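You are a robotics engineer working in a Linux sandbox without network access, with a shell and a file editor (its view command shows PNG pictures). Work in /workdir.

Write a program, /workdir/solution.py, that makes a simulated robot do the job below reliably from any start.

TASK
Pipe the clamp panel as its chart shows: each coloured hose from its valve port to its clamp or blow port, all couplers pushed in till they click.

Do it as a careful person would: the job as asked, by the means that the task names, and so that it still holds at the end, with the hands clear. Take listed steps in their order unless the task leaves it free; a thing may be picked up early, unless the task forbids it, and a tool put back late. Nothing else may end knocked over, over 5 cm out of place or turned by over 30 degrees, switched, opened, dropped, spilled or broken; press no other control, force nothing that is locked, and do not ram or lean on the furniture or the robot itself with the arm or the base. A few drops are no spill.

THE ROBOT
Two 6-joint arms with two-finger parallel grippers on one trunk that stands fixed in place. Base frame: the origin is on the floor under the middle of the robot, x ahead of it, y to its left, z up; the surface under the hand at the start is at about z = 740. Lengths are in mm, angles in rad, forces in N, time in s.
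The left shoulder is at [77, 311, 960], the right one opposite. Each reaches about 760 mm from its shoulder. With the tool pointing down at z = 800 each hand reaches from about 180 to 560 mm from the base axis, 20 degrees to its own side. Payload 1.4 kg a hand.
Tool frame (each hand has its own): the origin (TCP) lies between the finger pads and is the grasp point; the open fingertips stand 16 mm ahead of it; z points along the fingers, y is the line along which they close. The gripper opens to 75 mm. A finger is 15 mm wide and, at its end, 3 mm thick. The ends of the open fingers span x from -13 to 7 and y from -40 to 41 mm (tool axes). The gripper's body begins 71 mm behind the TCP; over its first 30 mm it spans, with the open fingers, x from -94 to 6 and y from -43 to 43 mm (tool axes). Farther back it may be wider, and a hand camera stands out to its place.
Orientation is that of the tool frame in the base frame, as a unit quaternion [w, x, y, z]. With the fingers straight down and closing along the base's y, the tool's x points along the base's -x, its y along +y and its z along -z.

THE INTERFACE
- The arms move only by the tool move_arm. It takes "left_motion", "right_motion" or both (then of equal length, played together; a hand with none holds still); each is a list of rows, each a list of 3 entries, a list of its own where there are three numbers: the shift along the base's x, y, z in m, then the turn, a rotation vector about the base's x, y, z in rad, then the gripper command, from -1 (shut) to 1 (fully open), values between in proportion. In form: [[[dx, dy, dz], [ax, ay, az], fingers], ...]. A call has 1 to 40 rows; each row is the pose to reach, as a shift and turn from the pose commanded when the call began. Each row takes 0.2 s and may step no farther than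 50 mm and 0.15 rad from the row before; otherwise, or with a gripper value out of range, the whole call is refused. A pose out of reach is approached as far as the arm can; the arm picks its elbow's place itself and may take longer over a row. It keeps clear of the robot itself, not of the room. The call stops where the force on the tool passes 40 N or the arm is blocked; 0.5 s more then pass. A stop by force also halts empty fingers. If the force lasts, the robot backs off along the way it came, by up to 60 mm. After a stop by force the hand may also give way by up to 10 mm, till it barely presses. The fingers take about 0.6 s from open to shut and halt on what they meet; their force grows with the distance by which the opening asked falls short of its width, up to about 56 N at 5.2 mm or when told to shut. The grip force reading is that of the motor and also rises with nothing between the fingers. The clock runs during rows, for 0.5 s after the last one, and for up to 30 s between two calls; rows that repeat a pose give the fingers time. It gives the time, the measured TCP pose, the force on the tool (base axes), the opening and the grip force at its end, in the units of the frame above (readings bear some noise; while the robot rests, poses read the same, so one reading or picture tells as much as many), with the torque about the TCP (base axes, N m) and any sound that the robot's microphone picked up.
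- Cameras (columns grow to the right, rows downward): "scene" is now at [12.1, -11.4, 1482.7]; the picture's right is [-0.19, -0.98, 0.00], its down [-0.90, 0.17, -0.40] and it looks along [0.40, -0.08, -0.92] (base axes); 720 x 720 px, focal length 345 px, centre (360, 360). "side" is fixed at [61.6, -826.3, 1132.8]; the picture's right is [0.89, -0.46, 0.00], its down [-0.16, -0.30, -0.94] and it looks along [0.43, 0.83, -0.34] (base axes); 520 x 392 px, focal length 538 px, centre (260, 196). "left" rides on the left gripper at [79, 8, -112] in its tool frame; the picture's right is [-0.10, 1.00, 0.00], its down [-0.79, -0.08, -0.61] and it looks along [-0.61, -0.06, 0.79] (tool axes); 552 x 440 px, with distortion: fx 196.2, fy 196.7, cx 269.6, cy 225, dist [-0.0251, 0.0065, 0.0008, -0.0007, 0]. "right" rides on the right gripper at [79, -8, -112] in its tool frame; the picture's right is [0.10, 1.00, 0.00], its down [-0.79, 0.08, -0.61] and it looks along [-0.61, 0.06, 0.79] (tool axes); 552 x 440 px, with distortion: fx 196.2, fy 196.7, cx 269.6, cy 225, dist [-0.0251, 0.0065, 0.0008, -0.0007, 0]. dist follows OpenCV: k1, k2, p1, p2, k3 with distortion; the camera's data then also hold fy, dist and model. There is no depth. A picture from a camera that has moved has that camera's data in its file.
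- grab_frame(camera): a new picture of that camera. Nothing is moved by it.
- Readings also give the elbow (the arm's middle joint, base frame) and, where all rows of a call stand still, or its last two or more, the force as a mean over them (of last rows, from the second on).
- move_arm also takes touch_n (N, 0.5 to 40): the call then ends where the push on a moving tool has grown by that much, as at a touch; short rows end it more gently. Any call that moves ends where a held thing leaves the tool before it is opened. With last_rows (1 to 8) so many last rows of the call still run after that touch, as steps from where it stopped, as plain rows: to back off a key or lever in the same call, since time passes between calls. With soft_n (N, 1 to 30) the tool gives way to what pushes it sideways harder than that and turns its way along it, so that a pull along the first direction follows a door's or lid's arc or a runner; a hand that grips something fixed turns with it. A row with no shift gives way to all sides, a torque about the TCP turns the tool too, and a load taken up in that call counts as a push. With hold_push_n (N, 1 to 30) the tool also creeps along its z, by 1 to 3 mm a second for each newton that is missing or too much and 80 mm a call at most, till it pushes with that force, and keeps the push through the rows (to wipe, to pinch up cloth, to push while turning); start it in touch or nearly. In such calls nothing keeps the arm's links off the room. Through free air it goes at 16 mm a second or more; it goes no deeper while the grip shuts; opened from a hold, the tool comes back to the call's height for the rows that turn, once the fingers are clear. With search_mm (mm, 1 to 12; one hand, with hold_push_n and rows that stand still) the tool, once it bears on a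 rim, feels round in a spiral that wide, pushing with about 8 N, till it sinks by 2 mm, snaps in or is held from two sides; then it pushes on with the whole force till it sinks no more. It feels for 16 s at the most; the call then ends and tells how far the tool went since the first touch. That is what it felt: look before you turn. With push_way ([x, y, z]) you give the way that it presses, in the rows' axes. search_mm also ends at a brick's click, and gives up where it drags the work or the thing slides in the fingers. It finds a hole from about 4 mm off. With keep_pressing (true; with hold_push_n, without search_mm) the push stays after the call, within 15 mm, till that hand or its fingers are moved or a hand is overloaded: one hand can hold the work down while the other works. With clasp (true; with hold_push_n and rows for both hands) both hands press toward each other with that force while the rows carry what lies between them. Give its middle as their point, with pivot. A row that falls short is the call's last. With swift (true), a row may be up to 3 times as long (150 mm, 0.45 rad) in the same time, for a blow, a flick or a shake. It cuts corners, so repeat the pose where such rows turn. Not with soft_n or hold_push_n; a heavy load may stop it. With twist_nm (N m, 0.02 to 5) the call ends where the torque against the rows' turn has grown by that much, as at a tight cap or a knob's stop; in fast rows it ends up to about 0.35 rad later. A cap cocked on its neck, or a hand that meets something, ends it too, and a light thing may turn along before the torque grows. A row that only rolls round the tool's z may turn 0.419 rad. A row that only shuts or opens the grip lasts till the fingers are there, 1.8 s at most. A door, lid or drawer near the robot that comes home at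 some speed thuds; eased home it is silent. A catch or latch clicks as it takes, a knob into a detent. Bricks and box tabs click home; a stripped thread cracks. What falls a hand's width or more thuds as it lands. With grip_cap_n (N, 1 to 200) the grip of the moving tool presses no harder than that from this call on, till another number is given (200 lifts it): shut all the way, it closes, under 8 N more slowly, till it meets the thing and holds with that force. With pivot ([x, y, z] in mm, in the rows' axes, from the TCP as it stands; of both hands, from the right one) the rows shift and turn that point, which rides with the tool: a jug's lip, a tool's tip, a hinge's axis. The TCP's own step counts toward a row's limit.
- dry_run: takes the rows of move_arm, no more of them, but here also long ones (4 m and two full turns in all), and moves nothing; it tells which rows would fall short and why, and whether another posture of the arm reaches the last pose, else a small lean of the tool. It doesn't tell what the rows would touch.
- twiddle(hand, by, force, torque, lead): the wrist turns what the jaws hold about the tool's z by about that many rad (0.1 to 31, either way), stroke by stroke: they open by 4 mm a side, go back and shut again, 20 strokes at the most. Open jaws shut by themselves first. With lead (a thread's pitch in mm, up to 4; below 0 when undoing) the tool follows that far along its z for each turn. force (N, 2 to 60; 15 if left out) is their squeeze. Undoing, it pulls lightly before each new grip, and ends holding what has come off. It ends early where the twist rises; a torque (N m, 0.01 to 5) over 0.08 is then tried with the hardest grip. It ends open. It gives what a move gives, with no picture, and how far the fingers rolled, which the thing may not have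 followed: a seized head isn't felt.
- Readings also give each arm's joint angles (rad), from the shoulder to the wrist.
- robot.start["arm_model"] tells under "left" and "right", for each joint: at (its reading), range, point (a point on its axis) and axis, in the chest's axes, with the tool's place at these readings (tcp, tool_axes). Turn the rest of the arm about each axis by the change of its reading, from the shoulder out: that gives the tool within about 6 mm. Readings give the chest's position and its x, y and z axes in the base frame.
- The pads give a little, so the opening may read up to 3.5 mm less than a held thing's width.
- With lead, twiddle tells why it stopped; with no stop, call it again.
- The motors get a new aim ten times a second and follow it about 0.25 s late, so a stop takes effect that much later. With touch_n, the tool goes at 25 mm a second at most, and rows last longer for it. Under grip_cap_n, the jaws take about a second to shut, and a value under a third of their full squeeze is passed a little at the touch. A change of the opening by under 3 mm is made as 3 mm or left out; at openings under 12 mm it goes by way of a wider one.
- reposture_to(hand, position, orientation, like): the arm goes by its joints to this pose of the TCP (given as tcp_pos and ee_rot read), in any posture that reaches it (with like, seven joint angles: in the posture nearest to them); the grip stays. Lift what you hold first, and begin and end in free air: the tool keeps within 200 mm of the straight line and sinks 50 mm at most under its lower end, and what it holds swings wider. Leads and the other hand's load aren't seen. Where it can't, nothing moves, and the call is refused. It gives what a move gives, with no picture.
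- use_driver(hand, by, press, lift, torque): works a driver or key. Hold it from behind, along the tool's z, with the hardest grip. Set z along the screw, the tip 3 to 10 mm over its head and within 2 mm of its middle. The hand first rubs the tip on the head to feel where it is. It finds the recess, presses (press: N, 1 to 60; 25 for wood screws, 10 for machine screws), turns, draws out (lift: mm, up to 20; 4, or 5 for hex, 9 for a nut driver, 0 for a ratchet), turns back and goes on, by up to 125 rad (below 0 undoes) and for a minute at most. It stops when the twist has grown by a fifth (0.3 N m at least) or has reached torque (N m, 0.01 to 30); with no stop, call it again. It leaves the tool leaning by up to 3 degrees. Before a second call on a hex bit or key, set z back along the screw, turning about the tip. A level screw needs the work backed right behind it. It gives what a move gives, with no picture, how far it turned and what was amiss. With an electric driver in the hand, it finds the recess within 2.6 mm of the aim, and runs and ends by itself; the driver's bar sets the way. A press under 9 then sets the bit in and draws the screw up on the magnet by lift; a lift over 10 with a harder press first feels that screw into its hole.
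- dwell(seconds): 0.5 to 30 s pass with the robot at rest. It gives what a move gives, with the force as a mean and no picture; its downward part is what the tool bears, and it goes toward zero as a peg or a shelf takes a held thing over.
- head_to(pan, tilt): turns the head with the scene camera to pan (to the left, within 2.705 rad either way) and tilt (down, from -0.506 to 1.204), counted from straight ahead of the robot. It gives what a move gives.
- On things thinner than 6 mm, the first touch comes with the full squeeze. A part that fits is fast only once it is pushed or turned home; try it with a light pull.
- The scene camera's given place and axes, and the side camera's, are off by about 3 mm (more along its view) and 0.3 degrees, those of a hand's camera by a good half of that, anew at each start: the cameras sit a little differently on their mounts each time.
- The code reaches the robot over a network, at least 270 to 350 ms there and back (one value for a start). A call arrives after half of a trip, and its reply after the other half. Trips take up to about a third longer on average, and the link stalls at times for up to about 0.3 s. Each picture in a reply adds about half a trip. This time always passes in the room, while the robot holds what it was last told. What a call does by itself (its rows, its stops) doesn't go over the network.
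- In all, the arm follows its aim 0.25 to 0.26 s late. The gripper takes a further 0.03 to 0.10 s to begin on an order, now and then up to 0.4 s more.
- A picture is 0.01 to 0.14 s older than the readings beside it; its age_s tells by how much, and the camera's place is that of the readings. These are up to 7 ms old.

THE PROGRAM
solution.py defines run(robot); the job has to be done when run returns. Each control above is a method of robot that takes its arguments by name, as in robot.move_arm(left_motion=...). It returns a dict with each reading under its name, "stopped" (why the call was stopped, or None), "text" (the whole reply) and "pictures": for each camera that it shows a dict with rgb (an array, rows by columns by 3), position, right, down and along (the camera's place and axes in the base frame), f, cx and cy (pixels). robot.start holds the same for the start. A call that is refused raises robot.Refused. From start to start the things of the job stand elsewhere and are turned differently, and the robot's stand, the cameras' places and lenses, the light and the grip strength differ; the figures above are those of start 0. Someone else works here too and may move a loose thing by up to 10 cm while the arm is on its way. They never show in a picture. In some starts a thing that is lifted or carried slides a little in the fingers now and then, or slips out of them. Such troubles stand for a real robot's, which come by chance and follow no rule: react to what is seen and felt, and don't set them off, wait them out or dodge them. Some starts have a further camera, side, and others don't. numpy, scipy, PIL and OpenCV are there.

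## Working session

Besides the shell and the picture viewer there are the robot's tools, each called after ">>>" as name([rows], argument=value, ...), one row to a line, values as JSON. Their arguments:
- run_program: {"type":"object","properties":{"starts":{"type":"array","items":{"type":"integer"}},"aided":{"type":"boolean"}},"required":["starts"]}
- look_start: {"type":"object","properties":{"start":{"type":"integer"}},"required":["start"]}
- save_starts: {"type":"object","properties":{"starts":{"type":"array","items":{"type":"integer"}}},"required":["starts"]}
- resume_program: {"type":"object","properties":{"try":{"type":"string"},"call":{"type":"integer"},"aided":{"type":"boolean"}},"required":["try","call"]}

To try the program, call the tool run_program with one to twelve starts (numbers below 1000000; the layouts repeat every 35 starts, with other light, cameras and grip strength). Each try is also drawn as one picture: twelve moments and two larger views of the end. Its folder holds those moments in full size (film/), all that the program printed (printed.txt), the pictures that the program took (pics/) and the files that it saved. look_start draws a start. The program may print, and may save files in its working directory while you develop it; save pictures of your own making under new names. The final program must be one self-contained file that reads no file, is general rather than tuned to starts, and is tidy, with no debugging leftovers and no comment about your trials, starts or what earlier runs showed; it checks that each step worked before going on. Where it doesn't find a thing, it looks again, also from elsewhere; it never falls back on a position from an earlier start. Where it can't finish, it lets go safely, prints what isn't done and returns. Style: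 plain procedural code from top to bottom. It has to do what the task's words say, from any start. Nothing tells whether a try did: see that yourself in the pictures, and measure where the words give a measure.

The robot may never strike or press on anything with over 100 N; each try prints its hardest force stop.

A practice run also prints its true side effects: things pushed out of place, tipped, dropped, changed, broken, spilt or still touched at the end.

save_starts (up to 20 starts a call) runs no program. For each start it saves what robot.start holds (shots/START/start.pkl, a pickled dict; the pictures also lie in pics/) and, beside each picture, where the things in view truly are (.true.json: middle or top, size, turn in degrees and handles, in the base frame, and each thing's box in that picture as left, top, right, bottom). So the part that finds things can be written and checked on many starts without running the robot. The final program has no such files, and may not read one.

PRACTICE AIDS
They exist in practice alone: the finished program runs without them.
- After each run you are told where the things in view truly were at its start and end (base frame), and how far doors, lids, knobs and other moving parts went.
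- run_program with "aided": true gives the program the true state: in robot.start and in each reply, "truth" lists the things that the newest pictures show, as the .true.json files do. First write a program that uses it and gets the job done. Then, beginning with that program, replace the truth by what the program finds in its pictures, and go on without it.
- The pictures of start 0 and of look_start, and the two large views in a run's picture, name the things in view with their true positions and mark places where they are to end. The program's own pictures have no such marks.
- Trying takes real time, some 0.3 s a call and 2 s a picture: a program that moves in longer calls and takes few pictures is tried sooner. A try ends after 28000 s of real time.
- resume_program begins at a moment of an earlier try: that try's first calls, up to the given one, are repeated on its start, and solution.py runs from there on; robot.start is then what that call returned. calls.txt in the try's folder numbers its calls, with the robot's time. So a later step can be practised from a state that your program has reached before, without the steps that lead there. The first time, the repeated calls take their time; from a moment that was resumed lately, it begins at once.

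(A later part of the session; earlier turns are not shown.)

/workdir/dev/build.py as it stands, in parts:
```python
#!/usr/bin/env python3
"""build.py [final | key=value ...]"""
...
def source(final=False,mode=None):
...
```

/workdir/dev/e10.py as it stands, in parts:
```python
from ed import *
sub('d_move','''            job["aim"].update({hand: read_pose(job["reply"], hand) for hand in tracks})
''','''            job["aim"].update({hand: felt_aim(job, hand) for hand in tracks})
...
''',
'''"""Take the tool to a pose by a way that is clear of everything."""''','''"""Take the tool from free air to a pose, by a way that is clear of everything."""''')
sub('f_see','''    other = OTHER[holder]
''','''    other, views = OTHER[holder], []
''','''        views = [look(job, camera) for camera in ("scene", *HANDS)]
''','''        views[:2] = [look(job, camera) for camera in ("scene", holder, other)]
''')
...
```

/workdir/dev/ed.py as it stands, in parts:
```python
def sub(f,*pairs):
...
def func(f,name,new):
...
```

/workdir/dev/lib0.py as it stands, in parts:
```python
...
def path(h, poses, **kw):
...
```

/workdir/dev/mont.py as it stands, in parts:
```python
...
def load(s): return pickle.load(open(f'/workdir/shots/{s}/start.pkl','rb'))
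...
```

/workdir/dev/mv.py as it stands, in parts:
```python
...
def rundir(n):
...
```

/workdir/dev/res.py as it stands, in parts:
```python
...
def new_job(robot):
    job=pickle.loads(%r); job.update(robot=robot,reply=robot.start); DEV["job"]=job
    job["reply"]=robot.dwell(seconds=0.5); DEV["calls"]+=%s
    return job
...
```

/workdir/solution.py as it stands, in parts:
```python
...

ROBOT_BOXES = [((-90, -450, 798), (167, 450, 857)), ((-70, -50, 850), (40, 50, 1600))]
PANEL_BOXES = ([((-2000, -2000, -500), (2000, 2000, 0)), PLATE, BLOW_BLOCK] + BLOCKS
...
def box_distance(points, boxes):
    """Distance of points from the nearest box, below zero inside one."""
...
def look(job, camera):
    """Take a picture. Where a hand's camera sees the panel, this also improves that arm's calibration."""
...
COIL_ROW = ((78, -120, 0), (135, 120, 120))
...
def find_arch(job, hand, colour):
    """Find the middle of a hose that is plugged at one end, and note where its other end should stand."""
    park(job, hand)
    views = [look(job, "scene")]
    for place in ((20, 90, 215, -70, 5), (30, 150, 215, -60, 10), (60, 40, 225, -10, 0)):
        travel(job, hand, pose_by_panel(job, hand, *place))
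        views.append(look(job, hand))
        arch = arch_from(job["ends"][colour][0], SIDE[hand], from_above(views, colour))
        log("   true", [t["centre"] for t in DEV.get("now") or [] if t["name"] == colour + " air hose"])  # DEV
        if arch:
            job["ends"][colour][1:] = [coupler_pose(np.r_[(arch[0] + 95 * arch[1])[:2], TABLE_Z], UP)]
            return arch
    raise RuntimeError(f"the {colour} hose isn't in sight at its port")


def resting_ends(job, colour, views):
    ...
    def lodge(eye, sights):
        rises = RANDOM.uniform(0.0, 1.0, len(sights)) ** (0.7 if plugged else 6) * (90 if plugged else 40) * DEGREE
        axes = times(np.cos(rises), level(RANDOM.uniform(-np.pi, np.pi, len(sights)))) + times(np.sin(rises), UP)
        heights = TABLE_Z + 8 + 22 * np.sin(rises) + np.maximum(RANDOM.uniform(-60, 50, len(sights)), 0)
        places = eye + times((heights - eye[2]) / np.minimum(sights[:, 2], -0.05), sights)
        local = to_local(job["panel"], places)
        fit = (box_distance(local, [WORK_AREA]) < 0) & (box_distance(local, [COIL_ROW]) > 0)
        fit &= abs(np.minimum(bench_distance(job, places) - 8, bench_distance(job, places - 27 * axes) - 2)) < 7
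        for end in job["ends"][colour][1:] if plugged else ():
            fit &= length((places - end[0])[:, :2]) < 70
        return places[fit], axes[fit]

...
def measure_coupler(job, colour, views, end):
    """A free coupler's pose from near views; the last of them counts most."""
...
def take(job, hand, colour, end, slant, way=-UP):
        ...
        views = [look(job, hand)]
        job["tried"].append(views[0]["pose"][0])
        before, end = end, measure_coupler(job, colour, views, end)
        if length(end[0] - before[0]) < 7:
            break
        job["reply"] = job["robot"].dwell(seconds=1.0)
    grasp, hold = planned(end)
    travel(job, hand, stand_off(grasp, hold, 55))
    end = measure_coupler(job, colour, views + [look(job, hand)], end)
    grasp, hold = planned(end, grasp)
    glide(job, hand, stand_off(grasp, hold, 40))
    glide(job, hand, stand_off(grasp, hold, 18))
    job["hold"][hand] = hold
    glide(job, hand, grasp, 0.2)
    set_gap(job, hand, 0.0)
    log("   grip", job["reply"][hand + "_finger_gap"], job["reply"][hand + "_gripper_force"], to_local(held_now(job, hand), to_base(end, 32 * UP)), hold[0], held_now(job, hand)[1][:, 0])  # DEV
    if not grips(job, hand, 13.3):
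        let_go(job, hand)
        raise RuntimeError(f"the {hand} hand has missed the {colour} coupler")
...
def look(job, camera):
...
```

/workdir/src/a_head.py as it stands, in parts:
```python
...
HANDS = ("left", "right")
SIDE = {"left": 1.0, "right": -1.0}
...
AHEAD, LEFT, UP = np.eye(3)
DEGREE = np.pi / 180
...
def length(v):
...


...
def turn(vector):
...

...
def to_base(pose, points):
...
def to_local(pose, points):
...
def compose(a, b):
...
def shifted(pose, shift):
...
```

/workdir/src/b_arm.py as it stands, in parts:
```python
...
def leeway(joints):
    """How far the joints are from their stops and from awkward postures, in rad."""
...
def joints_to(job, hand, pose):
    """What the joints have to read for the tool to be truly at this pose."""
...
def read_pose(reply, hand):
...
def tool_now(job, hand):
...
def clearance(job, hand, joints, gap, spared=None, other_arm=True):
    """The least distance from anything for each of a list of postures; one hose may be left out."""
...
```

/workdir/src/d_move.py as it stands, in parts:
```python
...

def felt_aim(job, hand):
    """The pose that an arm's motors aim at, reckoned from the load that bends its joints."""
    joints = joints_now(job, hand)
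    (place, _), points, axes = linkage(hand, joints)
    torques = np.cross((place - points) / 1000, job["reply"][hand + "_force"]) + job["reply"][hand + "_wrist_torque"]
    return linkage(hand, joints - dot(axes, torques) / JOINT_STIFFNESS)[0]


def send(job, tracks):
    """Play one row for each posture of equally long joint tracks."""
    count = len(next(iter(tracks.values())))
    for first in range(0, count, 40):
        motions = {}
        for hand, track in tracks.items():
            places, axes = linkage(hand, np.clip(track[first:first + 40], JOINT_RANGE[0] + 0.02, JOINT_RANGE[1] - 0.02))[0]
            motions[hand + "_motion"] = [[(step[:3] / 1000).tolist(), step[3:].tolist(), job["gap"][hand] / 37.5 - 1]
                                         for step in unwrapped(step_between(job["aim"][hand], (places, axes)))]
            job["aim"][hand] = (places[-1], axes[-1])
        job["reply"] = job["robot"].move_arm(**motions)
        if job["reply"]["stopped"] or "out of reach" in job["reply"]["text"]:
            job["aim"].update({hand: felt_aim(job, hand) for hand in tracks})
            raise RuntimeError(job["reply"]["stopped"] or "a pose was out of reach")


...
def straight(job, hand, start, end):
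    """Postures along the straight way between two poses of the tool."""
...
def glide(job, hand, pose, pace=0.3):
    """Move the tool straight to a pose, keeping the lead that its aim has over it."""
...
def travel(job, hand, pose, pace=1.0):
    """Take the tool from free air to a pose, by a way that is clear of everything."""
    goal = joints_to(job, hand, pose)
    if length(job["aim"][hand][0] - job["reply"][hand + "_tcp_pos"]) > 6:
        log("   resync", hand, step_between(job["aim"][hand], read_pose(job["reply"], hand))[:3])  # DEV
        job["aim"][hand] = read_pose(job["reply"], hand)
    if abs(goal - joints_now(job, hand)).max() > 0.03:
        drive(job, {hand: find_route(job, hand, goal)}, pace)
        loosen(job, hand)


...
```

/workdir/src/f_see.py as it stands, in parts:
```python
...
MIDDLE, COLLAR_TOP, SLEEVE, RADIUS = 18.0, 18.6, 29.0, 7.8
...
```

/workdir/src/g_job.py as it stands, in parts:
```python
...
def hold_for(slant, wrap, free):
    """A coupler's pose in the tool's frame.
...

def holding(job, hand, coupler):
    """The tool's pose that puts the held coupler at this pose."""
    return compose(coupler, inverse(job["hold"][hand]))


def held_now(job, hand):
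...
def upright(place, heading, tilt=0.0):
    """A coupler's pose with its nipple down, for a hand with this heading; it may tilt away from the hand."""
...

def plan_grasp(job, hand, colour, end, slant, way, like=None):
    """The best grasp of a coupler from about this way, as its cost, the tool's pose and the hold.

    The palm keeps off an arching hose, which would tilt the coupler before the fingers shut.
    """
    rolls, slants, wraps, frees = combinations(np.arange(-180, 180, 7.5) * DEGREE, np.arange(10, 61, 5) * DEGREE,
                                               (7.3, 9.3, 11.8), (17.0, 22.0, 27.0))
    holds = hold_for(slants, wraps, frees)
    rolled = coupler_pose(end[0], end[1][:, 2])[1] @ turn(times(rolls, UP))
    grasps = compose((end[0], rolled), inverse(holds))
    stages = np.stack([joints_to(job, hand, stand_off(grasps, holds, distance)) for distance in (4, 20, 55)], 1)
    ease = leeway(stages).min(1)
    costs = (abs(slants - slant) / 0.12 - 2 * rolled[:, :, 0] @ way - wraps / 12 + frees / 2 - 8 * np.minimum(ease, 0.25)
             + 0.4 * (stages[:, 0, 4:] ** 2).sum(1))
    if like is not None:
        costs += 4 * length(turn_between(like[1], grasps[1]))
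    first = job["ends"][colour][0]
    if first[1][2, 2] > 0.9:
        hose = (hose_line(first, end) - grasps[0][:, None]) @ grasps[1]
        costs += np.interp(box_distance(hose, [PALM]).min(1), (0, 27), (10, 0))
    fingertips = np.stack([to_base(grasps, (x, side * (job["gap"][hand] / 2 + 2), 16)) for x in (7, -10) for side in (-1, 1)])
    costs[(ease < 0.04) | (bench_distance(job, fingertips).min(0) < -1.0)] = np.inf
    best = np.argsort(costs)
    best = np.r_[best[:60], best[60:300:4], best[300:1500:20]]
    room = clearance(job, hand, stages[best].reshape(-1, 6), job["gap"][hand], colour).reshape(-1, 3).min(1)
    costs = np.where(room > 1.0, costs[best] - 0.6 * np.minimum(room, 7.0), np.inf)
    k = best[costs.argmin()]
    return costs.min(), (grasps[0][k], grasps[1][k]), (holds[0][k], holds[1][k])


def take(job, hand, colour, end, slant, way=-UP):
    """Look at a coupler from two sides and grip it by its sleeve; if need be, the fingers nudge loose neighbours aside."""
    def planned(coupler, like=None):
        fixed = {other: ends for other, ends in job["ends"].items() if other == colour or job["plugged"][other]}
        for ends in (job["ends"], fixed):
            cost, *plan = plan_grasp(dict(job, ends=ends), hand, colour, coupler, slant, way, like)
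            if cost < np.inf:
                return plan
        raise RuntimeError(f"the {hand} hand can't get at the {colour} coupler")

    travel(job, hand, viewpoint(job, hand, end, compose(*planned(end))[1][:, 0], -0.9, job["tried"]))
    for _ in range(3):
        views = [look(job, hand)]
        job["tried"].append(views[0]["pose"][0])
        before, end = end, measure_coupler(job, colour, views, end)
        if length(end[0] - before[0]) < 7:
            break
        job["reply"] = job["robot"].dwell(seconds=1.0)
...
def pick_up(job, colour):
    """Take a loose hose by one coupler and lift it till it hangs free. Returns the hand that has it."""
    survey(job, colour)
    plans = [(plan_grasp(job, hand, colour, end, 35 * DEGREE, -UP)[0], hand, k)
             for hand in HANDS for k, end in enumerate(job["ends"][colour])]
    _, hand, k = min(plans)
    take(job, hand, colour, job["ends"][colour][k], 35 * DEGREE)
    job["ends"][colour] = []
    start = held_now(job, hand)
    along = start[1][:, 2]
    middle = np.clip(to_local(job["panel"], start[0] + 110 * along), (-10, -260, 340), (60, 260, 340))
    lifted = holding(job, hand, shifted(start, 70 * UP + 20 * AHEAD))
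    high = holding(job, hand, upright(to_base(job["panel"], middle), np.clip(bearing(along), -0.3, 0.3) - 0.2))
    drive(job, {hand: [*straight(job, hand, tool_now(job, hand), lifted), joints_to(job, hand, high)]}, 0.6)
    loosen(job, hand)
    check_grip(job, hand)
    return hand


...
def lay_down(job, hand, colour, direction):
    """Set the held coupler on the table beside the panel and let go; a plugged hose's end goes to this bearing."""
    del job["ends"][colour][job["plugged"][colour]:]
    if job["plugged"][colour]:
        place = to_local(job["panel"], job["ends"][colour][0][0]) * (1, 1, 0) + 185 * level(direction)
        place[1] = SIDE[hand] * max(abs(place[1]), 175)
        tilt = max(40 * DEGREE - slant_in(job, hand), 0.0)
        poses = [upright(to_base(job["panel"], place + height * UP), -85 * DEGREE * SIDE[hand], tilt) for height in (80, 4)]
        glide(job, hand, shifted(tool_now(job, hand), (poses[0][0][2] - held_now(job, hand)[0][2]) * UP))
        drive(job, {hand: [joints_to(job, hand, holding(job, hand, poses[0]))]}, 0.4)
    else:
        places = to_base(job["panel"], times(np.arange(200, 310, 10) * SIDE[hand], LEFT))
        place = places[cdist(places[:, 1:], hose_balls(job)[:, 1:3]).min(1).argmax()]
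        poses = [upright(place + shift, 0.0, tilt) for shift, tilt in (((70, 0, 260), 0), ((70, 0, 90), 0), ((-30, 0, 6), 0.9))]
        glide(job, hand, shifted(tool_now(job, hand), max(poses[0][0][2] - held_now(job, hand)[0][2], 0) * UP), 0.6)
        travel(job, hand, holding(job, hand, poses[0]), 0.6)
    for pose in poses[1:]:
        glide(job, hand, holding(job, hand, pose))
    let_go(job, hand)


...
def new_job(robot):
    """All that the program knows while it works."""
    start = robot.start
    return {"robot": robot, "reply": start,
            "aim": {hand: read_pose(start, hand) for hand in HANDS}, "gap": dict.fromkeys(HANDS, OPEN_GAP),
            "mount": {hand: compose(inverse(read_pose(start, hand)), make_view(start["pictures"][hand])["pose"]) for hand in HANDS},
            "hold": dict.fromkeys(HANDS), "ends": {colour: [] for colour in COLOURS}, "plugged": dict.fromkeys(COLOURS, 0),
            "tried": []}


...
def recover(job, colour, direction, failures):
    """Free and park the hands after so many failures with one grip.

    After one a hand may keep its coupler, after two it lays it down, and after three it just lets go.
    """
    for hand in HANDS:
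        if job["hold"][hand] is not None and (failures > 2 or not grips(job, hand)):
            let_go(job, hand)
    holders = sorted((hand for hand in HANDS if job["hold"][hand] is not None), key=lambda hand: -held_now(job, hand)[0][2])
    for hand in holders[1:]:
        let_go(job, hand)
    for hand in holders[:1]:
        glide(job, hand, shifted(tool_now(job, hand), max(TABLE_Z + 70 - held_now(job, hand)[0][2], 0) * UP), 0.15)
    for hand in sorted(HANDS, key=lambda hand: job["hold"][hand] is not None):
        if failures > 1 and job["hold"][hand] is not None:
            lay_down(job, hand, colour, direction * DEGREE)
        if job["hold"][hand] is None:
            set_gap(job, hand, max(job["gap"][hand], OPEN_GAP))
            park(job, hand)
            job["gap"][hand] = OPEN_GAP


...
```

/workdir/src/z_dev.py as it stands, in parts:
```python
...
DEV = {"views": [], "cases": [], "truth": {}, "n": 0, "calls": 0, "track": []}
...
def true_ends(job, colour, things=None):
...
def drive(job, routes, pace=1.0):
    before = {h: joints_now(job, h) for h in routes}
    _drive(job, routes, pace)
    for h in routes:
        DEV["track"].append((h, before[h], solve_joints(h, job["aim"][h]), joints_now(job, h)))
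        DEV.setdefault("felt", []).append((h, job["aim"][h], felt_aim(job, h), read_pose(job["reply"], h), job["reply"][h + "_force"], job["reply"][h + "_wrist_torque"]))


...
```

```bash
cd /workdir/dev && cat > e11.py <<'E'
from ed import *
func('d_move','felt_aim','')
sub('d_move','felt_aim(job, hand) for','read_pose(job["reply"], hand) for',
'''    """Take the tool from free air to a pose, by a way that is clear of everything."""
''','''    """Take the tool to a pose by a way that is clear of everything.

    It begins in free air, where the arm rests near its aim; that corrects an aim that a stop has left in doubt.
    """
''')
sub('z_dev','''        DEV.setdefault("felt", []).append((h, job["aim"][h], felt_aim(job, h), read_pose(job["reply"], h), job["reply"][h + "_force"], job["reply"][h + "_wrist_torque"]))
''','')
sub('g_job','def plan_grasp(job, hand, colour, end, slant, way, like=None):','def plan_grasp(job, hand, colour, end, slant, way, like, backward):',
'''    holds = hold_for(slants, wraps, frees)
''','''    holds = hold_for(slants - backward * 20 * DEGREE, wraps, frees)
    if backward:
        holds = compose((-3 * AHEAD, turn(np.pi * UP)), holds)
''',
'''def take(job, hand, colour, end, slant, way=-UP):
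    """Look at a coupler from two sides and grip it by its sleeve; if need be, the fingers nudge loose neighbours aside."""
    def planned(coupler, like=None):
        fixed = {other: ends for other, ends in job["ends"].items() if other == colour or job["plugged"][other]}
        for ends in (job["ends"], fixed):
            cost, *plan = plan_grasp(dict(job, ends=ends), hand, colour, coupler, slant, way, like)
            if cost < np.inf:
                return plan
        raise RuntimeError(f"the {hand} hand can't get at the {colour} coupler")
''','''def any_grasp(job, hand, colour, end, slant, way=-UP, like=None):
    """The best grasp; if need be, the fingers nudge loose neighbours aside or take a lying hose's coupler backward."""
    fixed = {other: ends for other, ends in job["ends"].items() if other == colour or job["plugged"][other]}
    lying = not job["plugged"][colour] and not any(job["hold"].values())
    for surcharge, ends, backward in [(0, job["ends"], False), (30, fixed, False)] + [(60, fixed, True)] * lying:
        cost, grasp, hold = plan_grasp(dict(job, ends=ends), hand, colour, end, slant, way, like, backward)
        if cost < np.inf:
            break
    return cost + surcharge, grasp, hold


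def take(job, hand, colour, end, slant, way=-UP):
    """Look at a coupler from two sides and grip it by its sleeve."""
    def planned(coupler, like=None):
        cost, *plan = any_grasp(job, hand, colour, coupler, slant, way, like)
        if cost == np.inf:
            raise RuntimeError(f"the {hand} hand can't get at the {colour} coupler")
        return plan
''',
'''    plans = [(plan_grasp(job, hand, colour, end, 35 * DEGREE, -UP)[0], hand, k)
''','''    plans = [(any_grasp(job, hand, colour, end, 35 * DEGREE)[0] + 40 * sum(length(end[0] - place) < 40 for place in job["missed"]), hand, k)
''',
'''    take(job, hand, colour, job["ends"][colour][k], 35 * DEGREE)
    job["ends"][colour] = []
''','''    job["missed"].append(job["ends"][colour][k][0])
    take(job, hand, colour, job["ends"][colour][k], 35 * DEGREE)
    job["ends"][colour], job["missed"] = [], []
    if holds_backward(job, hand):
        raise RuntimeError(f"the {colour} hose has to be laid out anew")
''',
'''def holding(job''','''def holds_backward(job, hand):
    return job["hold"][hand][1][0, 2] > 0


def holding(job''',
'''        poses = [upright(place + shift, 0.0, tilt) for shift, tilt in (((70, 0, 260), 0), ((70, 0, 90), 0), ((-30, 0, 6), 0.9))]
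''','''        if holds_backward(job, hand):
            poses = [upright(place + shift, np.pi, 1.0) for shift in ((40, 0, 260), (60, 0, 130), (150, 0, 6))]
        else:
            poses = [upright(place + shift, 0.0, tilt) for shift, tilt in (((70, 0, 260), 0), ((70, 0, 90), 0), ((-30, 0, 6), 0.9))]
''',
'''        glide(job, hand, shifted(tool_now(job, hand), max(poses[0][0][2] - held_now(job, hand)[0][2], 0) * UP), 0.6)
''','''        glide(job, hand, shifted(tool_now(job, hand), np.maximum(poses[0][0] - held_now(job, hand)[0], (-200, 0, 0)) * (1, 0, 1)), 0.5)
''',
'''        if failures > 1 and job["hold"][hand] is not None:
''','''        if job["hold"][hand] is not None and (failures > 1 or holds_backward(job, hand)):
''',
'''            "tried": []}''','''            "tried": [], "missed": []}''',
'> 22:','> 28:')
E
PYTHONPATH=. python3 e11.py && cat > t_bk.py <<'E'
import sys,pickle,numpy as np
sys.path.insert(0,'/workdir/dev')
from build import source
from mv import rundir
exec(source(False,{}))
for r,c,col in (("66.24",108,"yellow"),("66.25",488,"black"),("66.27",562,"black"),("66.28",500,"black"),("65.20",1147,"black")):
    D=pickle.load(open(rundir(r)+'/dev.pkl','rb')); job=pickle.loads(D['states'][c])
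    job['reply']={}
    for h in HANDS:
        job['reply'].update({h+'_tcp_pos':job['aim'][h][0],h+'_ee_rot':np.roll(Rotation.from_matrix(job['aim'][h][1]).as_quat(),1),h+'_finger_gap':30})
    v=[v for v in D['views'] if v['call']>c][0]
    job['ends'][col]=true_ends(job,col,v['truth'])
    for e in job['ends'][col]:
        for h in HANDS:
            cost,g,hold=any_grasp(job,h,col,e,35*DEGREE)
            print(r,to_local(job['panel'],e[0]),h,round(cost,1),cost<1e9 and (np.degrees(np.arcsin(-hold[1][2,2])).round(),joints_to(job,h,g)))
            if cost<1e9 and cost>60:
                job['hold'][h]=hold; place=to_base(job['panel'],(0,250*SIDE[h],0))
                ps=[holding(job,h,upright(place+s,np.pi,1.0)) for s in ((40, 0, 260), (60, 0, 130), (150, 0, 6))]
                up=shifted(g,np.maximum(place+(40,0,260)-e[0],(-200,0,0))*(1,0,1))
                J=np.array([joints_to(job,h,p) for p in [up]+ps]); print('    ',leeway(J)*100,clearance(job,h,J,15,col),clearance(job,h,straight(job,h,g,up),15,col))
                job['hold'][h]=None
E
python3 t_bk.py
```

```text
66.24 [189.5  75.3   2.2] left 3.3 (np.float64(30.0), array([-0.6,  1.1,  1. ,  1. ,  0.1,  1.8]))
66.24 [189.5  75.3   2.2] right inf False
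66.24 [-57.1 -99.3  18. ] left 4.6 (np.float64(15.0), array([-0.8,  1.1,  1.1,  1. , -0.3, -1.4]))
66.24 [-57.1 -99.3  18. ] right 4.0 (np.float64(15.0), array([0.7, 0.9, 1.4, 1.1, 0. , 0.1]))
66.25 [197.5 -53.3   1.9] left inf False
66.25 [197.5 -53.3   1.9] right 62.8 (np.float64(25.0), array([0.4, 1.2, 0.9, 0.7, 0.4, 0.8]))
     [ 42.5 -22.8  25.9  32.5] [58.  58.  58.  15.1] [22.7 36.5 35.  27.7 34.7 52.9 58.  58. ]
66.25 [-95.8 -39.2   9.9] left inf False
66.25 [-95.8 -39.2   9.9] right inf False
66.27 [179.  -13.4   1.5] left 67.2 (np.float64(35.0), array([-0.4,  1.1,  1.3,  0.2, -0.7, -1. ]))
     [74.9  2.8 51.8 71.3] [58.  58.  58.  16.5] [ 1.8 19.  25.1 22.4 31.8 52.1 58.  58. ]
66.27 [179.  -13.4   1.5] right 62.1 (np.float64(25.0), array([0.4, 1.2, 0.9, 0.8, 0.4, 0.9]))
     [ 30.8 -18.4  29.6  39.5] [58.  58.  58.  15.1] [18.1 34.8 27.1 24.9 34.3 54.6 58.  58. ]
66.27 [-79.5  66.4 110.5] left 1.8 (np.float64(25.0), array([-0.6,  0.5,  1.8,  0.9, -0.4, -0. ]))
66.27 [-79.5  66.4 110.5] right 4.6 (np.float64(20.0), array([ 0.9,  0.6,  1.4,  1.1, -0.1,  1.4]))
66.28 [177.3 -40.7   1.7] left inf False
66.28 [177.3 -40.7   1.7] right 11.3 (np.float64(10.0), array([ 0.4,  0.9,  1.7,  0.2,  0.8, -1.8]))
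66.28 [-58.5  78.6  86.4] left 3.0 (np.float64(35.0), array([-0.9,  0.6,  1.6,  1. ,  0.3, -0.6]))
66.28 [-58.5  78.6  86.4] right 3.3 (np.float64(35.0), array([0.9, 0.5, 1.7, 0.6, 0.1, 1.1]))
65.20 [  1.7 131.7  26.6] left 2.1 (np.float64(30.0), array([-0.4,  0.3,  2.4, -0.1, -0.4,  0.3]))
65.20 [  1.7 131.7  26.6] right 6.0 (np.float64(35.0), array([ 1.1,  0.9,  1.2,  0.8, -0.6,  1.4]))
65.20 [147.6 -36.    0.1] left 18.4 (np.float64(55.0), array([-0.5,  0.9,  1.4,  0.3, -0.8,  1.2]))
65.20 [147.6 -36.    0.1] right 1.3 (np.float64(35.0), array([ 0.4,  0.8,  1.6,  0.3,  0.5, -1.1]))
```

```bash
cd /workdir/dev && sed -i 's/np.pi, 1.0) for shift in ((40, 0, 260), (60, 0, 130), (150, 0, 6))/np.pi, 1.4) for shift in ((70, 0, 250), (80, 0, 130), (160, 0, 10))/' ../src/g_job.py && sed -i 's/np.pi,1.0)) for s in ((40, 0, 260), (60, 0, 130), (150, 0, 6))/np.pi,1.4)) for s in ((70, 0, 250), (80, 0, 130), (160, 0, 10))/; s/(40,0,260)/(70,0,250)/' t_bk.py && python3 t_bk.py | grep -B1 "^   " ; sed -i 's/job.update(robot=robot,reply=robot.start);/job.update(robot=robot,reply=robot.start); job.setdefault("missed",[]);/' res.py; python3 res.py 66.25 488 peek=0 'until=("red",0)'
```

```text
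66.25 [197.5 -53.3   1.9] right 62.8 (np.float64(25.0), array([0.4, 1.2, 0.9, 0.7, 0.4, 0.8]))
     [ 40.6  33.   79.1 105.6] [58.  58.  58.   8.6] [23.5 37.6 44.9 38.6 42.5 56.1 58.  58. ]
--
66.27 [179.  -13.4   1.5] left 67.2 (np.float64(35.0), array([-0.4,  1.1,  1.3,  0.2, -0.7, -1. ]))
     [73.1 58.  68.8 85.7] [58.  58.  58.   8.5] [ 2.6 18.9 35.4 32.9 39.4 55.2 58.  58. ]
66.27 [179.  -13.4   1.5] right 62.1 (np.float64(25.0), array([0.4, 1.2, 0.9, 0.8, 0.4, 0.9]))
     [ 27.6  35.9  82.5 108.9] [58.  58.  58.   8.6] [21.2 36.6 37.2 34.5 41.5 57.6 58.  58. ]
```

>>> resume_program(try="066_start25", call=488, aided=true)

```text
start 25: the program ran to its end; ended at 1302 s after 58 calls; force stops 0; side effects: none; picture: runs/067_start25/film.png
truly, at the start (base frame, mm): red air hose middle [496.0, -198.0, 745.0]; red coupler middle [636.0, -192.0, 748.0], turned -89.0 degrees; red coupler middle [356.0, -197.0, 748.0], turned -89.0 degrees; blue air hose middle [388.0, 227.0, 745.0]; blue coupler middle [526.0, 199.0, 748.0], turned -100.0 degrees; blue coupler middle [250.0, 247.0, 748.0], turned -100.0 degrees; yellow air hose middle [350.0, -164.0, 745.0]; yellow coupler middle [490.0, -154.0, 748.0], turned -88.0 degrees; yellow coupler middle [210.0, -165.0, 748.0], turned -88.0 degrees; green air hose middle [347.0, 358.0, 745.0]; green coupler middle [485.0, 337.0, 748.0], turned -97.0 degrees; green coupler middle [207.0, 371.0, 748.0], turned -97.0 degrees; black air hose middle [386.0, 296.0, 745.0]; black coupler middle [526.0, 295.0, 748.0], turned -89.0 degrees; black coupler middle [246.0, 289.0, 748.0], turned -89.0 degrees; black knurled nut middle [290.0, -405.0, 748.0], turned -90.0 degrees
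truly, at the end (base frame, mm): red air hose middle [496.0, -199.0, 745.0]; red coupler middle [636.0, -193.0, 748.0], turned -89.0 degrees; red coupler middle [356.0, -199.0, 748.0], turned -88.0 degrees; blue air hose middle [344.0, 87.0, 859.0]; blue coupler middle [420.0, 85.0, 794.0], turned -125.0 degrees; blue coupler middle [280.0, 98.0, 794.0], turned 85.0 degrees; yellow air hose middle [354.0, 50.0, 861.0]; yellow coupler middle [280.0, 40.0, 795.0], turned 10.0 degrees; yellow coupler middle [420.0, 40.0, 794.0], turned -57.0 degrees; green air hose middle [345.0, -6.0, 859.0]; green coupler middle [280.0, -18.0, 794.0], turned 173.0 degrees; green coupler middle [420.0, -5.0, 795.0], turned 84.0 degrees; black air hose middle [338.0, -73.0, 835.0]; black coupler middle [420.0, -50.0, 794.0], turned -44.0 degrees; black coupler middle [261.0, -117.0, 759.0], turned -98.0 degrees; geared spindle middle [306.0, -485.0, 780.0], turned -90.0 degrees
direction)
    ~~~~~~~~~^^^^^^^^^^^^^^^^^^^^^^^^^^^^^^^^^
  File "solution.py", line 1917, in pipe_hose
    peek(job); raise KeyError("until")
               ^^^^^^^^^^^^^^^^^^^^^^^
KeyError: 'until'

plugged {'red': 0, 'blue': 2, 'yellow': 2, 'green': 2, 'black': 1} clock 1301.6
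```

```bash
cd /workdir && dev/lr 67.25 488 530 130 | grep -v "found \(red\|green\|blue\)"; cd dev;  python3 res.py 66.27 562 peek=0 'until=("red",0)'
```

```text
c489 STEP black 0 [198 -53 2] [-9 2 5] [-96 -39 10] [8 5 4]
c489 pick_up black
c490 found black [185 -51 12] [84] [60 46 19] [60] [-187 -470 13] [58]
c492 found black [184 -51 12] [84 0] [-189 -1 13] [0 61] [-184 -68 21] [0 50]
c494 found black [174 -51 17] [74 0 44] [-189 -43 10] [0 34 74] [-187 -81 12] [0 23 57]
c495 take right black
c497 case free [4] [38] moved [1.4 2.8 -6. ][-8 -4] ERR [1.5 -4.7 -2.9][-3 8]
c499 case free [5] [39] moved [-0. 0.1 -0.2][0 0] ERR [1.6 -4.8 -2.7][-4 7]
c501 case free [5 6] [39 43] moved [0.7 -2.3 -1.2][-2 5] ERR [0.7 -2.4 -1.8][-1 3]
c505 grip 14.6 50.0 [3. -2.8 33.9] [28.9 0. 21.1] [-0.1 0.7 -0.7]
c506 hold_up right black
c512 hanging black [20 124 -85] [41 97 79] [50 2 23] [9 117 0]
c512 case hang [7 8 9] 0 moved [19.5 124.9 47.1][7 7] ERR [-1. 0.2 0.9][3 1]
c512 bring_first_end right black
c513 first [106. -172.4 -114.9] 0.0 1.0850000000000002
c516 plug right black
c519 case held [10 11] [44 37] 1 1 moved [6.3 0.5 2.4][0 1] ERR [0.7 -0.1 -0.4][0 -2]
c523 case held [12 13] [43 37] 1 1 moved [1.5 0.5 0.3][0 0] ERR [0.1 -0.6 -0.2][0 0]
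c529 case held [14 15] [45 36] 1 1 moved [-1.6 -0.6 -0.5][0 0] ERR [0.2 -0.9 -0.3][0 0]
```

```bash
cd /workdir && cat >> solution.py <<'E'
_plan_grasp = plan_grasp
def plan_grasp(job, hand, colour, end, slant, way, like, backward):
    r = _plan_grasp(job, hand, colour, end, slant, way, like, backward)
    return (np.inf, *r[1:]) if not backward and end[0][0] > 480 and end[0][2] < 800 and abs(end[0][1]) < 100 else r
E
```

```text
(no output)
```

>>> resume_program(try="066_start27", call=562, aided=true)

```text
start 27: the program ran to its end; ended at 1549 s after 88 calls; force stops 0; side effects: none; picture: runs/068_start27/film.png
truly, at the start (base frame, mm): red air hose middle [384.0, -309.0, 745.0]; red coupler middle [523.0, -325.0, 748.0], turned -99.0 degrees; red coupler middle [246.0, -284.0, 748.0], turned -99.0 degrees; blue air hose middle [389.0, 171.0, 745.0]; blue coupler middle [527.0, 147.0, 748.0], turned -98.0 degrees; blue coupler middle [250.0, 185.0, 748.0], turned -98.0 degrees; yellow air hose middle [442.0, -244.0, 745.0]; yellow coupler middle [579.0, -274.0, 748.0], turned -104.0 degrees; yellow coupler middle [307.0, -206.0, 748.0], turned -104.0 degrees; green air hose middle [469.0, 326.0, 745.0]; green coupler middle [609.0, 315.0, 748.0], turned -93.0 degrees; green coupler middle [329.0, 329.0, 748.0], turned -93.0 degrees; black air hose middle [353.0, 232.0, 745.0]; black coupler middle [492.0, 214.0, 748.0], turned -96.0 degrees; black coupler middle [213.0, 242.0, 748.0], turned -96.0 degrees; black knurled nut middle [290.0, -455.0, 748.0], turned -90.0 degrees
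truly, at the end (base frame, mm): red air hose middle [384.0, -309.0, 745.0]; red coupler middle [523.0, -325.0, 748.0], turned -99.0 degrees; red coupler middle [246.0, -284.0, 748.0], turned -99.0 degrees; blue air hose middle [342.0, 36.0, 857.0]; blue coupler middle [420.0, 35.0, 795.0], turned -131.0 degrees; blue coupler middle [280.0, 48.0, 795.0], turned 93.0 degrees; yellow air hose middle [348.0, -15.0, 861.0]; yellow coupler middle [280.0, -10.0, 794.0], turned 6.0 degrees; yellow coupler middle [420.0, -10.0, 794.0], turned 89.0 degrees; green air hose middle [345.0, -60.0, 860.0]; green coupler middle [280.0, -68.0, 794.0], turned 153.0 degrees; green coupler middle [420.0, -55.0, 794.0], turned 82.0 degrees; black air hose middle [402.0, 10.0, 831.0]; black coupler middle [513.0, -20.0, 753.0], turned -99.0 degrees; black coupler middle [287.0, 49.0, 859.0], turned -120.0 degrees; black knurled nut middle [290.0, -455.0, 748.0], turned -90.0 degrees
black hose: the black coupler isn't where it was seen
black hose: the left hand can't get at the black coupler
black hose: the black coupler isn't where it was seen
black hose: the black coupler isn't where it was seen
black hose: the black coupler isn't where it was seen
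black hose: the black coupler isn't where it was seen
black hose: the black coupler isn't where it was seen
black hose: the black coupler isn't where it was seen
plugged {'red': 0, 'blue': 2, 'yellow': 2, 'green': 2, 'black': 0} clock 1548.9
```

```bash
cd /workdir && dev/lr 68.27 560 630 130 | grep -v "found \(red\|green\|blue\)\|STEP\|pick_up\|TROUB"
```

```text
c564 found black [167 -12 13] [81] [-191 -422 17] [64] [-41 60 65] [55]
c566 found black [166 -12 14] [81 0] [-191 -424 13] [64 0] [-189 -9 13] [0 60]
c568 found black [-190 -61 9] [0 47 46] [-199 -124 18] [0 53 28] [173 -13 6] [71 0 9]
c570 found black [170 -13 9] [80 0 0 32] [-85 -63 22] [11 43 19 38] [115 -145 5] [42 14 16 18]
c571 take left black
c573 case free [5] [-16] moved [0. 0. -0][0 0] ERR [-25.4 -46.1 104.5][6 14]
c577 found black [166 -13 15] [80] [-186 -427 7] [60] [-13 62 11] [51]
c579 found black [174 -13 4] [80 0] [-188 -13 15] [0 66] [-187 -423 10] [63 0]
c580 take left black
c583 found black [167 -12 13] [81] [79 -16 66] [69] [-184 -421 14] [56]
c585 found black [168 -13 13] [81 0] [-189 -418 20] [67 0] [-77 -150 16] [23 34]
c586 take right black
c588 case free [10] [23] moved [1. 0. 3.3][-7 -4] ERR [-1.2 0.1 -0.1][-7 10]
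c590 case free [10 11] [24 3] moved [-0.1 -0.1 0.2][0 0] ERR [-1.2 0.1 -0.3][-6 10]
c594 found black [173 -12 6] [81] [-188 -421 15] [60] [-12 63 9] [51]
c596 found black [164 -13 18] [81 0] [94 -129 45] [16 58] [78 -15 68] [67 0]
c597 take right black
c599 case free [14] [26] moved [2.8 1.3 -2.3][-6 -6] ERR [1.1 -2.6 -0. ][-8 12]
c601 case free [15] [27] moved [-0.2 -0.3 -0.2][0 0] ERR [1.3 -2.2 0.1][-8 12]
c603 case free [15 16] [27 0] moved [0. -0. -0.1][0 0] ERR [1.3 -2.2 0.2][-9 12]
c607 found black [172 -13 7] [80] [-33 62 46] [53] [-188 -423 11] [44]
c609 found black [173 -13 5] [80 0] [-85 -59 17] [15 47] [-191 -425 10] [59 0]
c611 found black [-87 -55 14] [18 43 27] [170 -13 7] [70 0 13] [-188 -3 11] [0 59 0]
c613 found black [-86 -60 17] [15 40 25 45] [166 -13 14] [80 0 0 44] [115 -145 5] [45 14 13 17]
c614 take left black
c616 case free [21] [1] moved [0. 0. -0][0 0] ERR [-35.9 -51.4 98.8][5 9]
c620 found black [164 -12 16] [82] [-194 -420 11] [70] [-24 63 26] [51]
c622 found black [170 -13 10] [82 0] [-193 -424 4] [70 0] [-85 -62 17] [15 36]
c623 take right black
c625 case free [24] [16] moved [2.6 -0.5 4.1][0 0] ERR [-5. 1.3 1.5][-13 7]
c627 case free [24 25] [16 -2] moved [0. -0. 0.1][0 0] ERR [-5.1 1.3 1.4][-13 7]
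```

```bash
cd /workdir/dev && cat > e12.py <<'E'
from ed import *
sub('g_job','''    end = measure_coupler(job, colour, views + [look(job, hand)], end)
    grasp, hold = planned(end, grasp)
''','''    views.append(look(job, hand))
    if not is_backward(hold):
        end = measure_coupler(job, colour, views, end)
        grasp, hold = planned(end, grasp)
''','''def holds_backward(job, hand):
    return job["hold"][hand][1][0, 2] > 0
''','''def is_backward(hold):
    """Whether the hose leaves on the side of the hand's camera; such a hold serves only to move it."""
    return hold[1][0, 2] > 0
''','''    if holds_backward(job, hand):
        raise''','''    if is_backward(job["hold"][hand]):
        raise''','''        if holds_backward(job, hand):''','''        if is_backward(job["hold"][hand]):''','holds_backward(job, hand))','is_backward(job["hold"][hand]))')
sub('f_see','''(box_distance(local, [COIL_ROW]) > 0)
''','''(box_distance(local, [COIL_ROW]) > 0) & (places[:, 0] > FRAME_FRONT + 23)
''')
sub('b_arm','ROBOT_BOXES = [((-90, -450, 798), (167, 450, 857))','FRAME_FRONT = 167.0\nROBOT_BOXES = [((-90, -450, 798), (FRAME_FRONT, 450, 857))')
E
PYTHONPATH=. python3 e12.py && python3 res.py 66.27 562 peek=0 'until=("red",0)' && cat >> ../solution.py <<'E'
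_plan_grasp = plan_grasp
def plan_grasp(job, hand, colour, end, slant, way, like, backward):
    r = _plan_grasp(job, hand, colour, end, slant, way, like, backward)
    return (np.inf, *r[1:]) if not backward and end[0][0] > 480 and end[0][2] < 800 and abs(end[0][1]) < 100 else r
E
grep -h "coupler" ../shots/*/pics/*scene.true.json | head -2; python3 - <<'E'
import json,glob
xs=[]
for f in glob.glob('/workdir/shots/*/pics/*scene*.true.json'):
    d=json.load(open(f)); d=d if isinstance(d,list) else d.get('things',d)
    xs+=[t['centre'][0] for t in d if 'coupler' in t['name']]
print(sorted(xs)[:8],len(xs))
E
```

```text
{"time_s": 0.0, "things": [{"name": "red air hose", "centre": [462.0, -337.0, 745.0], "corners": [[346.0, -326.0, 748.0], [578.0, -341.0, 748.0], [578.0, -341.0, 748.0], [346.0, -326.0, 748.0]], "top_z": 748.0, "box": [453, 296, 462, 332]}, {"name": "red coupler", "centre": [602.0, -342.0, 748.0], "size": [15.0, 15.0, 40.0], "yaw": -93.0, "tilt": 90, "foot_top_z": [740.0, 755.0]}, {"name": "red coupler", "centre": [322.0, -325.0, 748.0], "size": [15.0, 15.0, 40.0], "yaw": -93.0, "tilt": 90, "foot_top_z": [740.0, 755.0], "box": [459, 331, 468, 350]}, {"name": "blue air hose", "centre": [356.0, 146.0, 745.0], "corners": [[241.0, 139.0, 748.0], [241.0, 139.0, 748.0], [472.0, 144.0, 748.0], [472.0, 144.0, 748.0]], "top_z": 748.0, "box": [260, 320, 273, 410]}, {"name": "blue coupler", "centre": [496.0, 145.0, 748.0], "size": [15.0, 15.0, 40.0], "yaw": -89.0, "tilt": 90, "foot_top_z": [740.0, 755.0], "box": [256, 305, 264, 322]}, {"name": "blue coupler", "centre": [217.0, 138.0, 748.0], "size": [15.0, 15.0, 40.0], "yaw": -89.0, "tilt": 90, "foot_top_z": [740.0, 755.0], "box": [268, 409, 277, 431]}, {"name": "yellow air hose", "centre": [364.0, -292.0, 745.0],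 "corners": [[248.0, -288.0, 748.0], [248.0, -288.0, 748.0], [480.0, -288.0, 748.0], [480.0, -288.0, 748.0]], "top_z": 748.0, "box": [431, 293, 460, 372]}, {"name": "yellow coupler", "centre": [504.0, -288.0, 748.0], "size": [15.0, 15.0, 40.0], "yaw": -90.0, "tilt": 90, "foot_top_z": [740.0, 755.0]}, {"name": "yellow coupler", "centre": [224.0, -288.0, 748.0], "size": [15.0, 15.0, 40.0], "yaw": -90.0, "tilt": 90, "foot_top_z": [740.0, 755.0], "box": [456, 372, 466, 392]}, {"name": "green air hose", "centre": [486.0, 205.0, 745.0], "corners": [[371.0, 187.0, 748.0], [371.0, 187.0, 748.0], [601.0, 216.0, 748.0], [601.0, 216.0, 748.0]], "top_z": 748.0, "box": [228, 282, 247, 360]}, {"name": "green coupler", "centre": [625.0, 219.0, 748.0], "size": [15.0, 15.0, 40.0], "yaw": -82.0, "tilt": 90, "foot_top_z": [740.0, 755.0], "box": [224, 268, 232, 283]}, {"name": "green coupler", "centre": [347.0, 185.0, 748.0], "size": [15.0, 15.0, 40.0], "yaw": -85.0, "tilt": 90, "foot_top_z": [740.0, 755.0], "box": [243, 359, 251, 379]}, {"name": "black air hose", "centre": [417.0, 171.0, 745.0], "corners": [[301.0, 166.0, 748.0], [301.0, 166.0, 748.0], [533.0, 168.0, 748.0], [533.0, 168.0, 748.0]], "top_z": 748.0, "box": [248, 301, 259, 386]}, {"name": "black coupler", "centre": [557.0, 168.0, 748.0], "size": [15.0, 15.0, 40.0], "yaw": -90.0, "tilt": 90, "foot_top_z": [740.0, 755.0], "box": [245, 286, 253, 301]}, {"name": "black coupler", "centre": [277.0, 166.0, 748.0], "size": [15.0, 15.0, 40.0], "yaw": -91.0, "tilt": 90, "foot_top_z": [740.0, 755.0], "box": [254, 386, 262, 406]}, {"name": "black knurled nut", "centre": [290.0, -505.0, 748.0], "size": [28.0, 28.0, 17.0], "yaw": -90.0, "tilt": 0, "foot_top_z": [740.0, 757.0], "box": [535, 334, 549, 346]}]}
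{"time_s": 0.0, "things": [{"name": "red air hose", "centre": [357.0, -251.0, 745.0], "corners": [[241.0, -241.0, 748.0], [473.0, -254.0, 748.0], [473.0, -254.0, 748.0], [241.0, -241.0, 748.0]], "top_z": 748.0, "box": [478, 324, 487, 419]}, {"name": "red coupler", "centre": [497.0, -255.0, 748.0], "size": [15.0, 15.0, 40.0], "yaw": -93.0, "tilt": 90, "foot_top_z": [740.0, 755.0], "box": [475, 307, 482, 325]}, {"name": "red coupler", "centre": [217.0, -240.0, 748.0], "size": [15.0, 15.0, 40.0], "yaw": -93.0, "tilt": 90, "foot_top_z": [740.0, 755.0], "box": [481, 418, 490, 442]}, {"name": "blue air hose", "centre": [449.0, 219.0, 745.0], "corners": [[336.0, 194.0, 748.0], [336.0, 194.0, 748.0], [564.0, 235.0, 748.0], [564.0, 235.0, 748.0]], "top_z": 748.0, "box": [272, 289, 282, 371]}, {"name": "blue coupler", "centre": [587.0, 240.0, 748.0], "size": [15.0, 15.0, 40.0], "yaw": -78.0, "tilt": 90, "foot_top_z": [740.0, 755.0]}, {"name": "blue coupler", "centre": [312.0, 189.0, 748.0], "size": [15.0, 15.0, 40.0], "yaw": -79.0, "tilt": 90, "foot_top_z": [740.0, 755.0], "box": [277, 371, 285, 392]}, {"name": "yellow air hose", "centre": [337.0, -215.0, 745.0], "corners": [[222.0, -207.0, 748.0], [453.0, -214.0, 748.0], [453.0, -214.0, 748.0], [222.0, -207.0, 748.0]], "top_z": 748.0, "box": [462, 330, 471, 427]}, {"name": "yellow coupler", "centre": [477.0, -215.0, 748.0], "size": [15.0, 15.0, 40.0], "yaw": -92.0, "tilt": 90, "foot_top_z": [740.0, 755.0], "box": [458, 314, 466, 332]}, {"name": "yellow coupler", "centre": [198.0, -206.0, 748.0], "size": [15.0, 15.0, 40.0], "yaw": -92.0, "tilt": 90, "foot_top_z": [740.0, 755.0], "box": [466, 427, 475, 445]}, {"name": "green air hose", "centre": [377.0, 291.0, 745.0], "corners": [[261.0, 294.0, 748.0], [493.0, 281.0, 748.0], [493.0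, 281.0, 748.0], [261.0, 294.0, 748.0]], "top_z": 748.0, "box": [228, 312, 254, 403]}, {"name": "green coupler", "centre": [517.0, 279.0, 748.0], "size": [15.0, 15.0, 40.0], "yaw": -93.0, "tilt": 90, "foot_top_z": [740.0, 756.0], "box": [250, 296, 259, 312]}, {"name": "green coupler", "centre": [237.0, 295.0, 748.0], "size": [15.0, 15.0, 40.0], "yaw": -94.0, "tilt": 90, "foot_top_z": [740.0, 755.0], "box": [222, 403, 233, 425]}, {"name": "black air hose", "centre": [335.0, 240.0, 746.0], "corners": [[227.0, 197.0, 748.0], [227.0, 197.0, 748.0], [437.0, 294.0, 749.0], [437.0, 294.0, 749.0]], "top_z": 749.0, "box": [242, 331, 274, 420]}, {"name": "black coupler", "centre": [459.0, 304.0, 748.0], "size": [15.0, 15.0, 40.0], "yaw": 113.0, "tilt": 88, "foot_top_z": [737.0, 759.0], "box": [236, 317, 246, 332]}, {"name": "black coupler", "centre": [205.0, 188.0, 748.0], "size": [15.0, 15.0, 40.0], "yaw": 113.0, "tilt": 90, "foot_top_z": [737.0, 758.0], "box": [270, 419, 281, 440]}]}
[173.0, 185.0, 186.0, 190.0, 197.0, 198.0, 199.0, 199.0] 350
```

```bash
cd /workdir && sed -i 's/FRAME_FRONT + 23/FRAME_FRONT + RADIUS/' src/f_see.py solution.py && grep -c "FRAME_FRONT + RADIUS" solution.py; python3 - <<'E'
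import json,glob
for f in glob.glob('/workdir/shots/*/pics/*scene*.true.json'):
    d=json.load(open(f))['things']
    for t in d:
        if 'coupler' in t['name'] and t['centre'][0]<195: print(f.split('/')[3],t['name'],t['centre'])
E
```

```text
1
30 blue coupler [190.0, 127.0, 748.0]
30 yellow coupler [173.0, -253.0, 748.0]
30 black coupler [185.0, 189.0, 748.0]
31 red coupler [186.0, -209.0, 748.0]
```

>>> resume_program(try="066_start27", call=562, aided=true)

```text
start 27: the program ran to its end; ended at 1775 s after 178 calls; force stops 0; side effects: none; picture: runs/069_start27/film.png
truly, at the start (base frame, mm): red air hose middle [384.0, -309.0, 745.0]; red coupler middle [523.0, -325.0, 748.0], turned -99.0 degrees; red coupler middle [246.0, -284.0, 748.0], turned -99.0 degrees; blue air hose middle [389.0, 171.0, 745.0]; blue coupler middle [527.0, 147.0, 748.0], turned -98.0 degrees; blue coupler middle [250.0, 185.0, 748.0], turned -98.0 degrees; yellow air hose middle [442.0, -244.0, 745.0]; yellow coupler middle [579.0, -274.0, 748.0], turned -104.0 degrees; yellow coupler middle [307.0, -206.0, 748.0], turned -104.0 degrees; green air hose middle [469.0, 326.0, 745.0]; green coupler middle [609.0, 315.0, 748.0], turned -93.0 degrees; green coupler middle [329.0, 329.0, 748.0], turned -93.0 degrees; black air hose middle [353.0, 232.0, 745.0]; black coupler middle [492.0, 214.0, 748.0], turned -96.0 degrees; black coupler middle [213.0, 242.0, 748.0], turned -96.0 degrees; black knurled nut middle [290.0, -455.0, 748.0], turned -90.0 degrees
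truly, at the end (base frame, mm): red air hose middle [384.0, -309.0, 745.0]; red coupler middle [523.0, -325.0, 748.0], turned -99.0 degrees; red coupler middle [246.0, -285.0, 748.0], turned -98.0 degrees; blue air hose middle [343.0, 35.0, 859.0]; blue coupler middle [420.0, 35.0, 795.0], turned -129.0 degrees; blue coupler middle [280.0, 48.0, 795.0], turned 96.0 degrees; yellow air hose middle [348.0, -15.0, 861.0]; yellow coupler middle [280.0, -10.0, 794.0], turned 6.0 degrees; yellow coupler middle [420.0, -10.0, 794.0], turned 89.0 degrees; green air hose middle [345.0, -60.0, 860.0]; green coupler middle [280.0, -68.0, 794.0], turned 153.0 degrees; green coupler middle [420.0, -55.0, 794.0], turned 82.0 degrees; black air hose middle [346.0, -141.0, 834.0]; black coupler middle [269.0, -169.0, 759.0], turned 94.0 degrees; black coupler middle [420.0, -99.0, 794.0], turned 64.0 degrees; black knurled nut middle [290.0, -455.0, 748.0], turned -90.0 degrees
black hose: stopped in row 14 (left hand): the arm was blocked; the commanded pose is now the measured one
black hose: the black coupler isn't where it was seen
black hose: the black hose has to be laid out anew
black hose: the black hose has to be laid out anew
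direction)
    ~~~~~~~~~^^^^^^^^^^^^^^^^^^^^^^^^^^^^^^^^^
  File "solution.py", line 1921, in pipe_hose
    peek(job); raise KeyError("until")
               ^^^^^^^^^^^^^^^^^^^^^^^
KeyError: 'until'

plugged {'red': 0, 'blue': 2, 'yellow': 2, 'green': 2, 'black': 1} clock 1774.5
```

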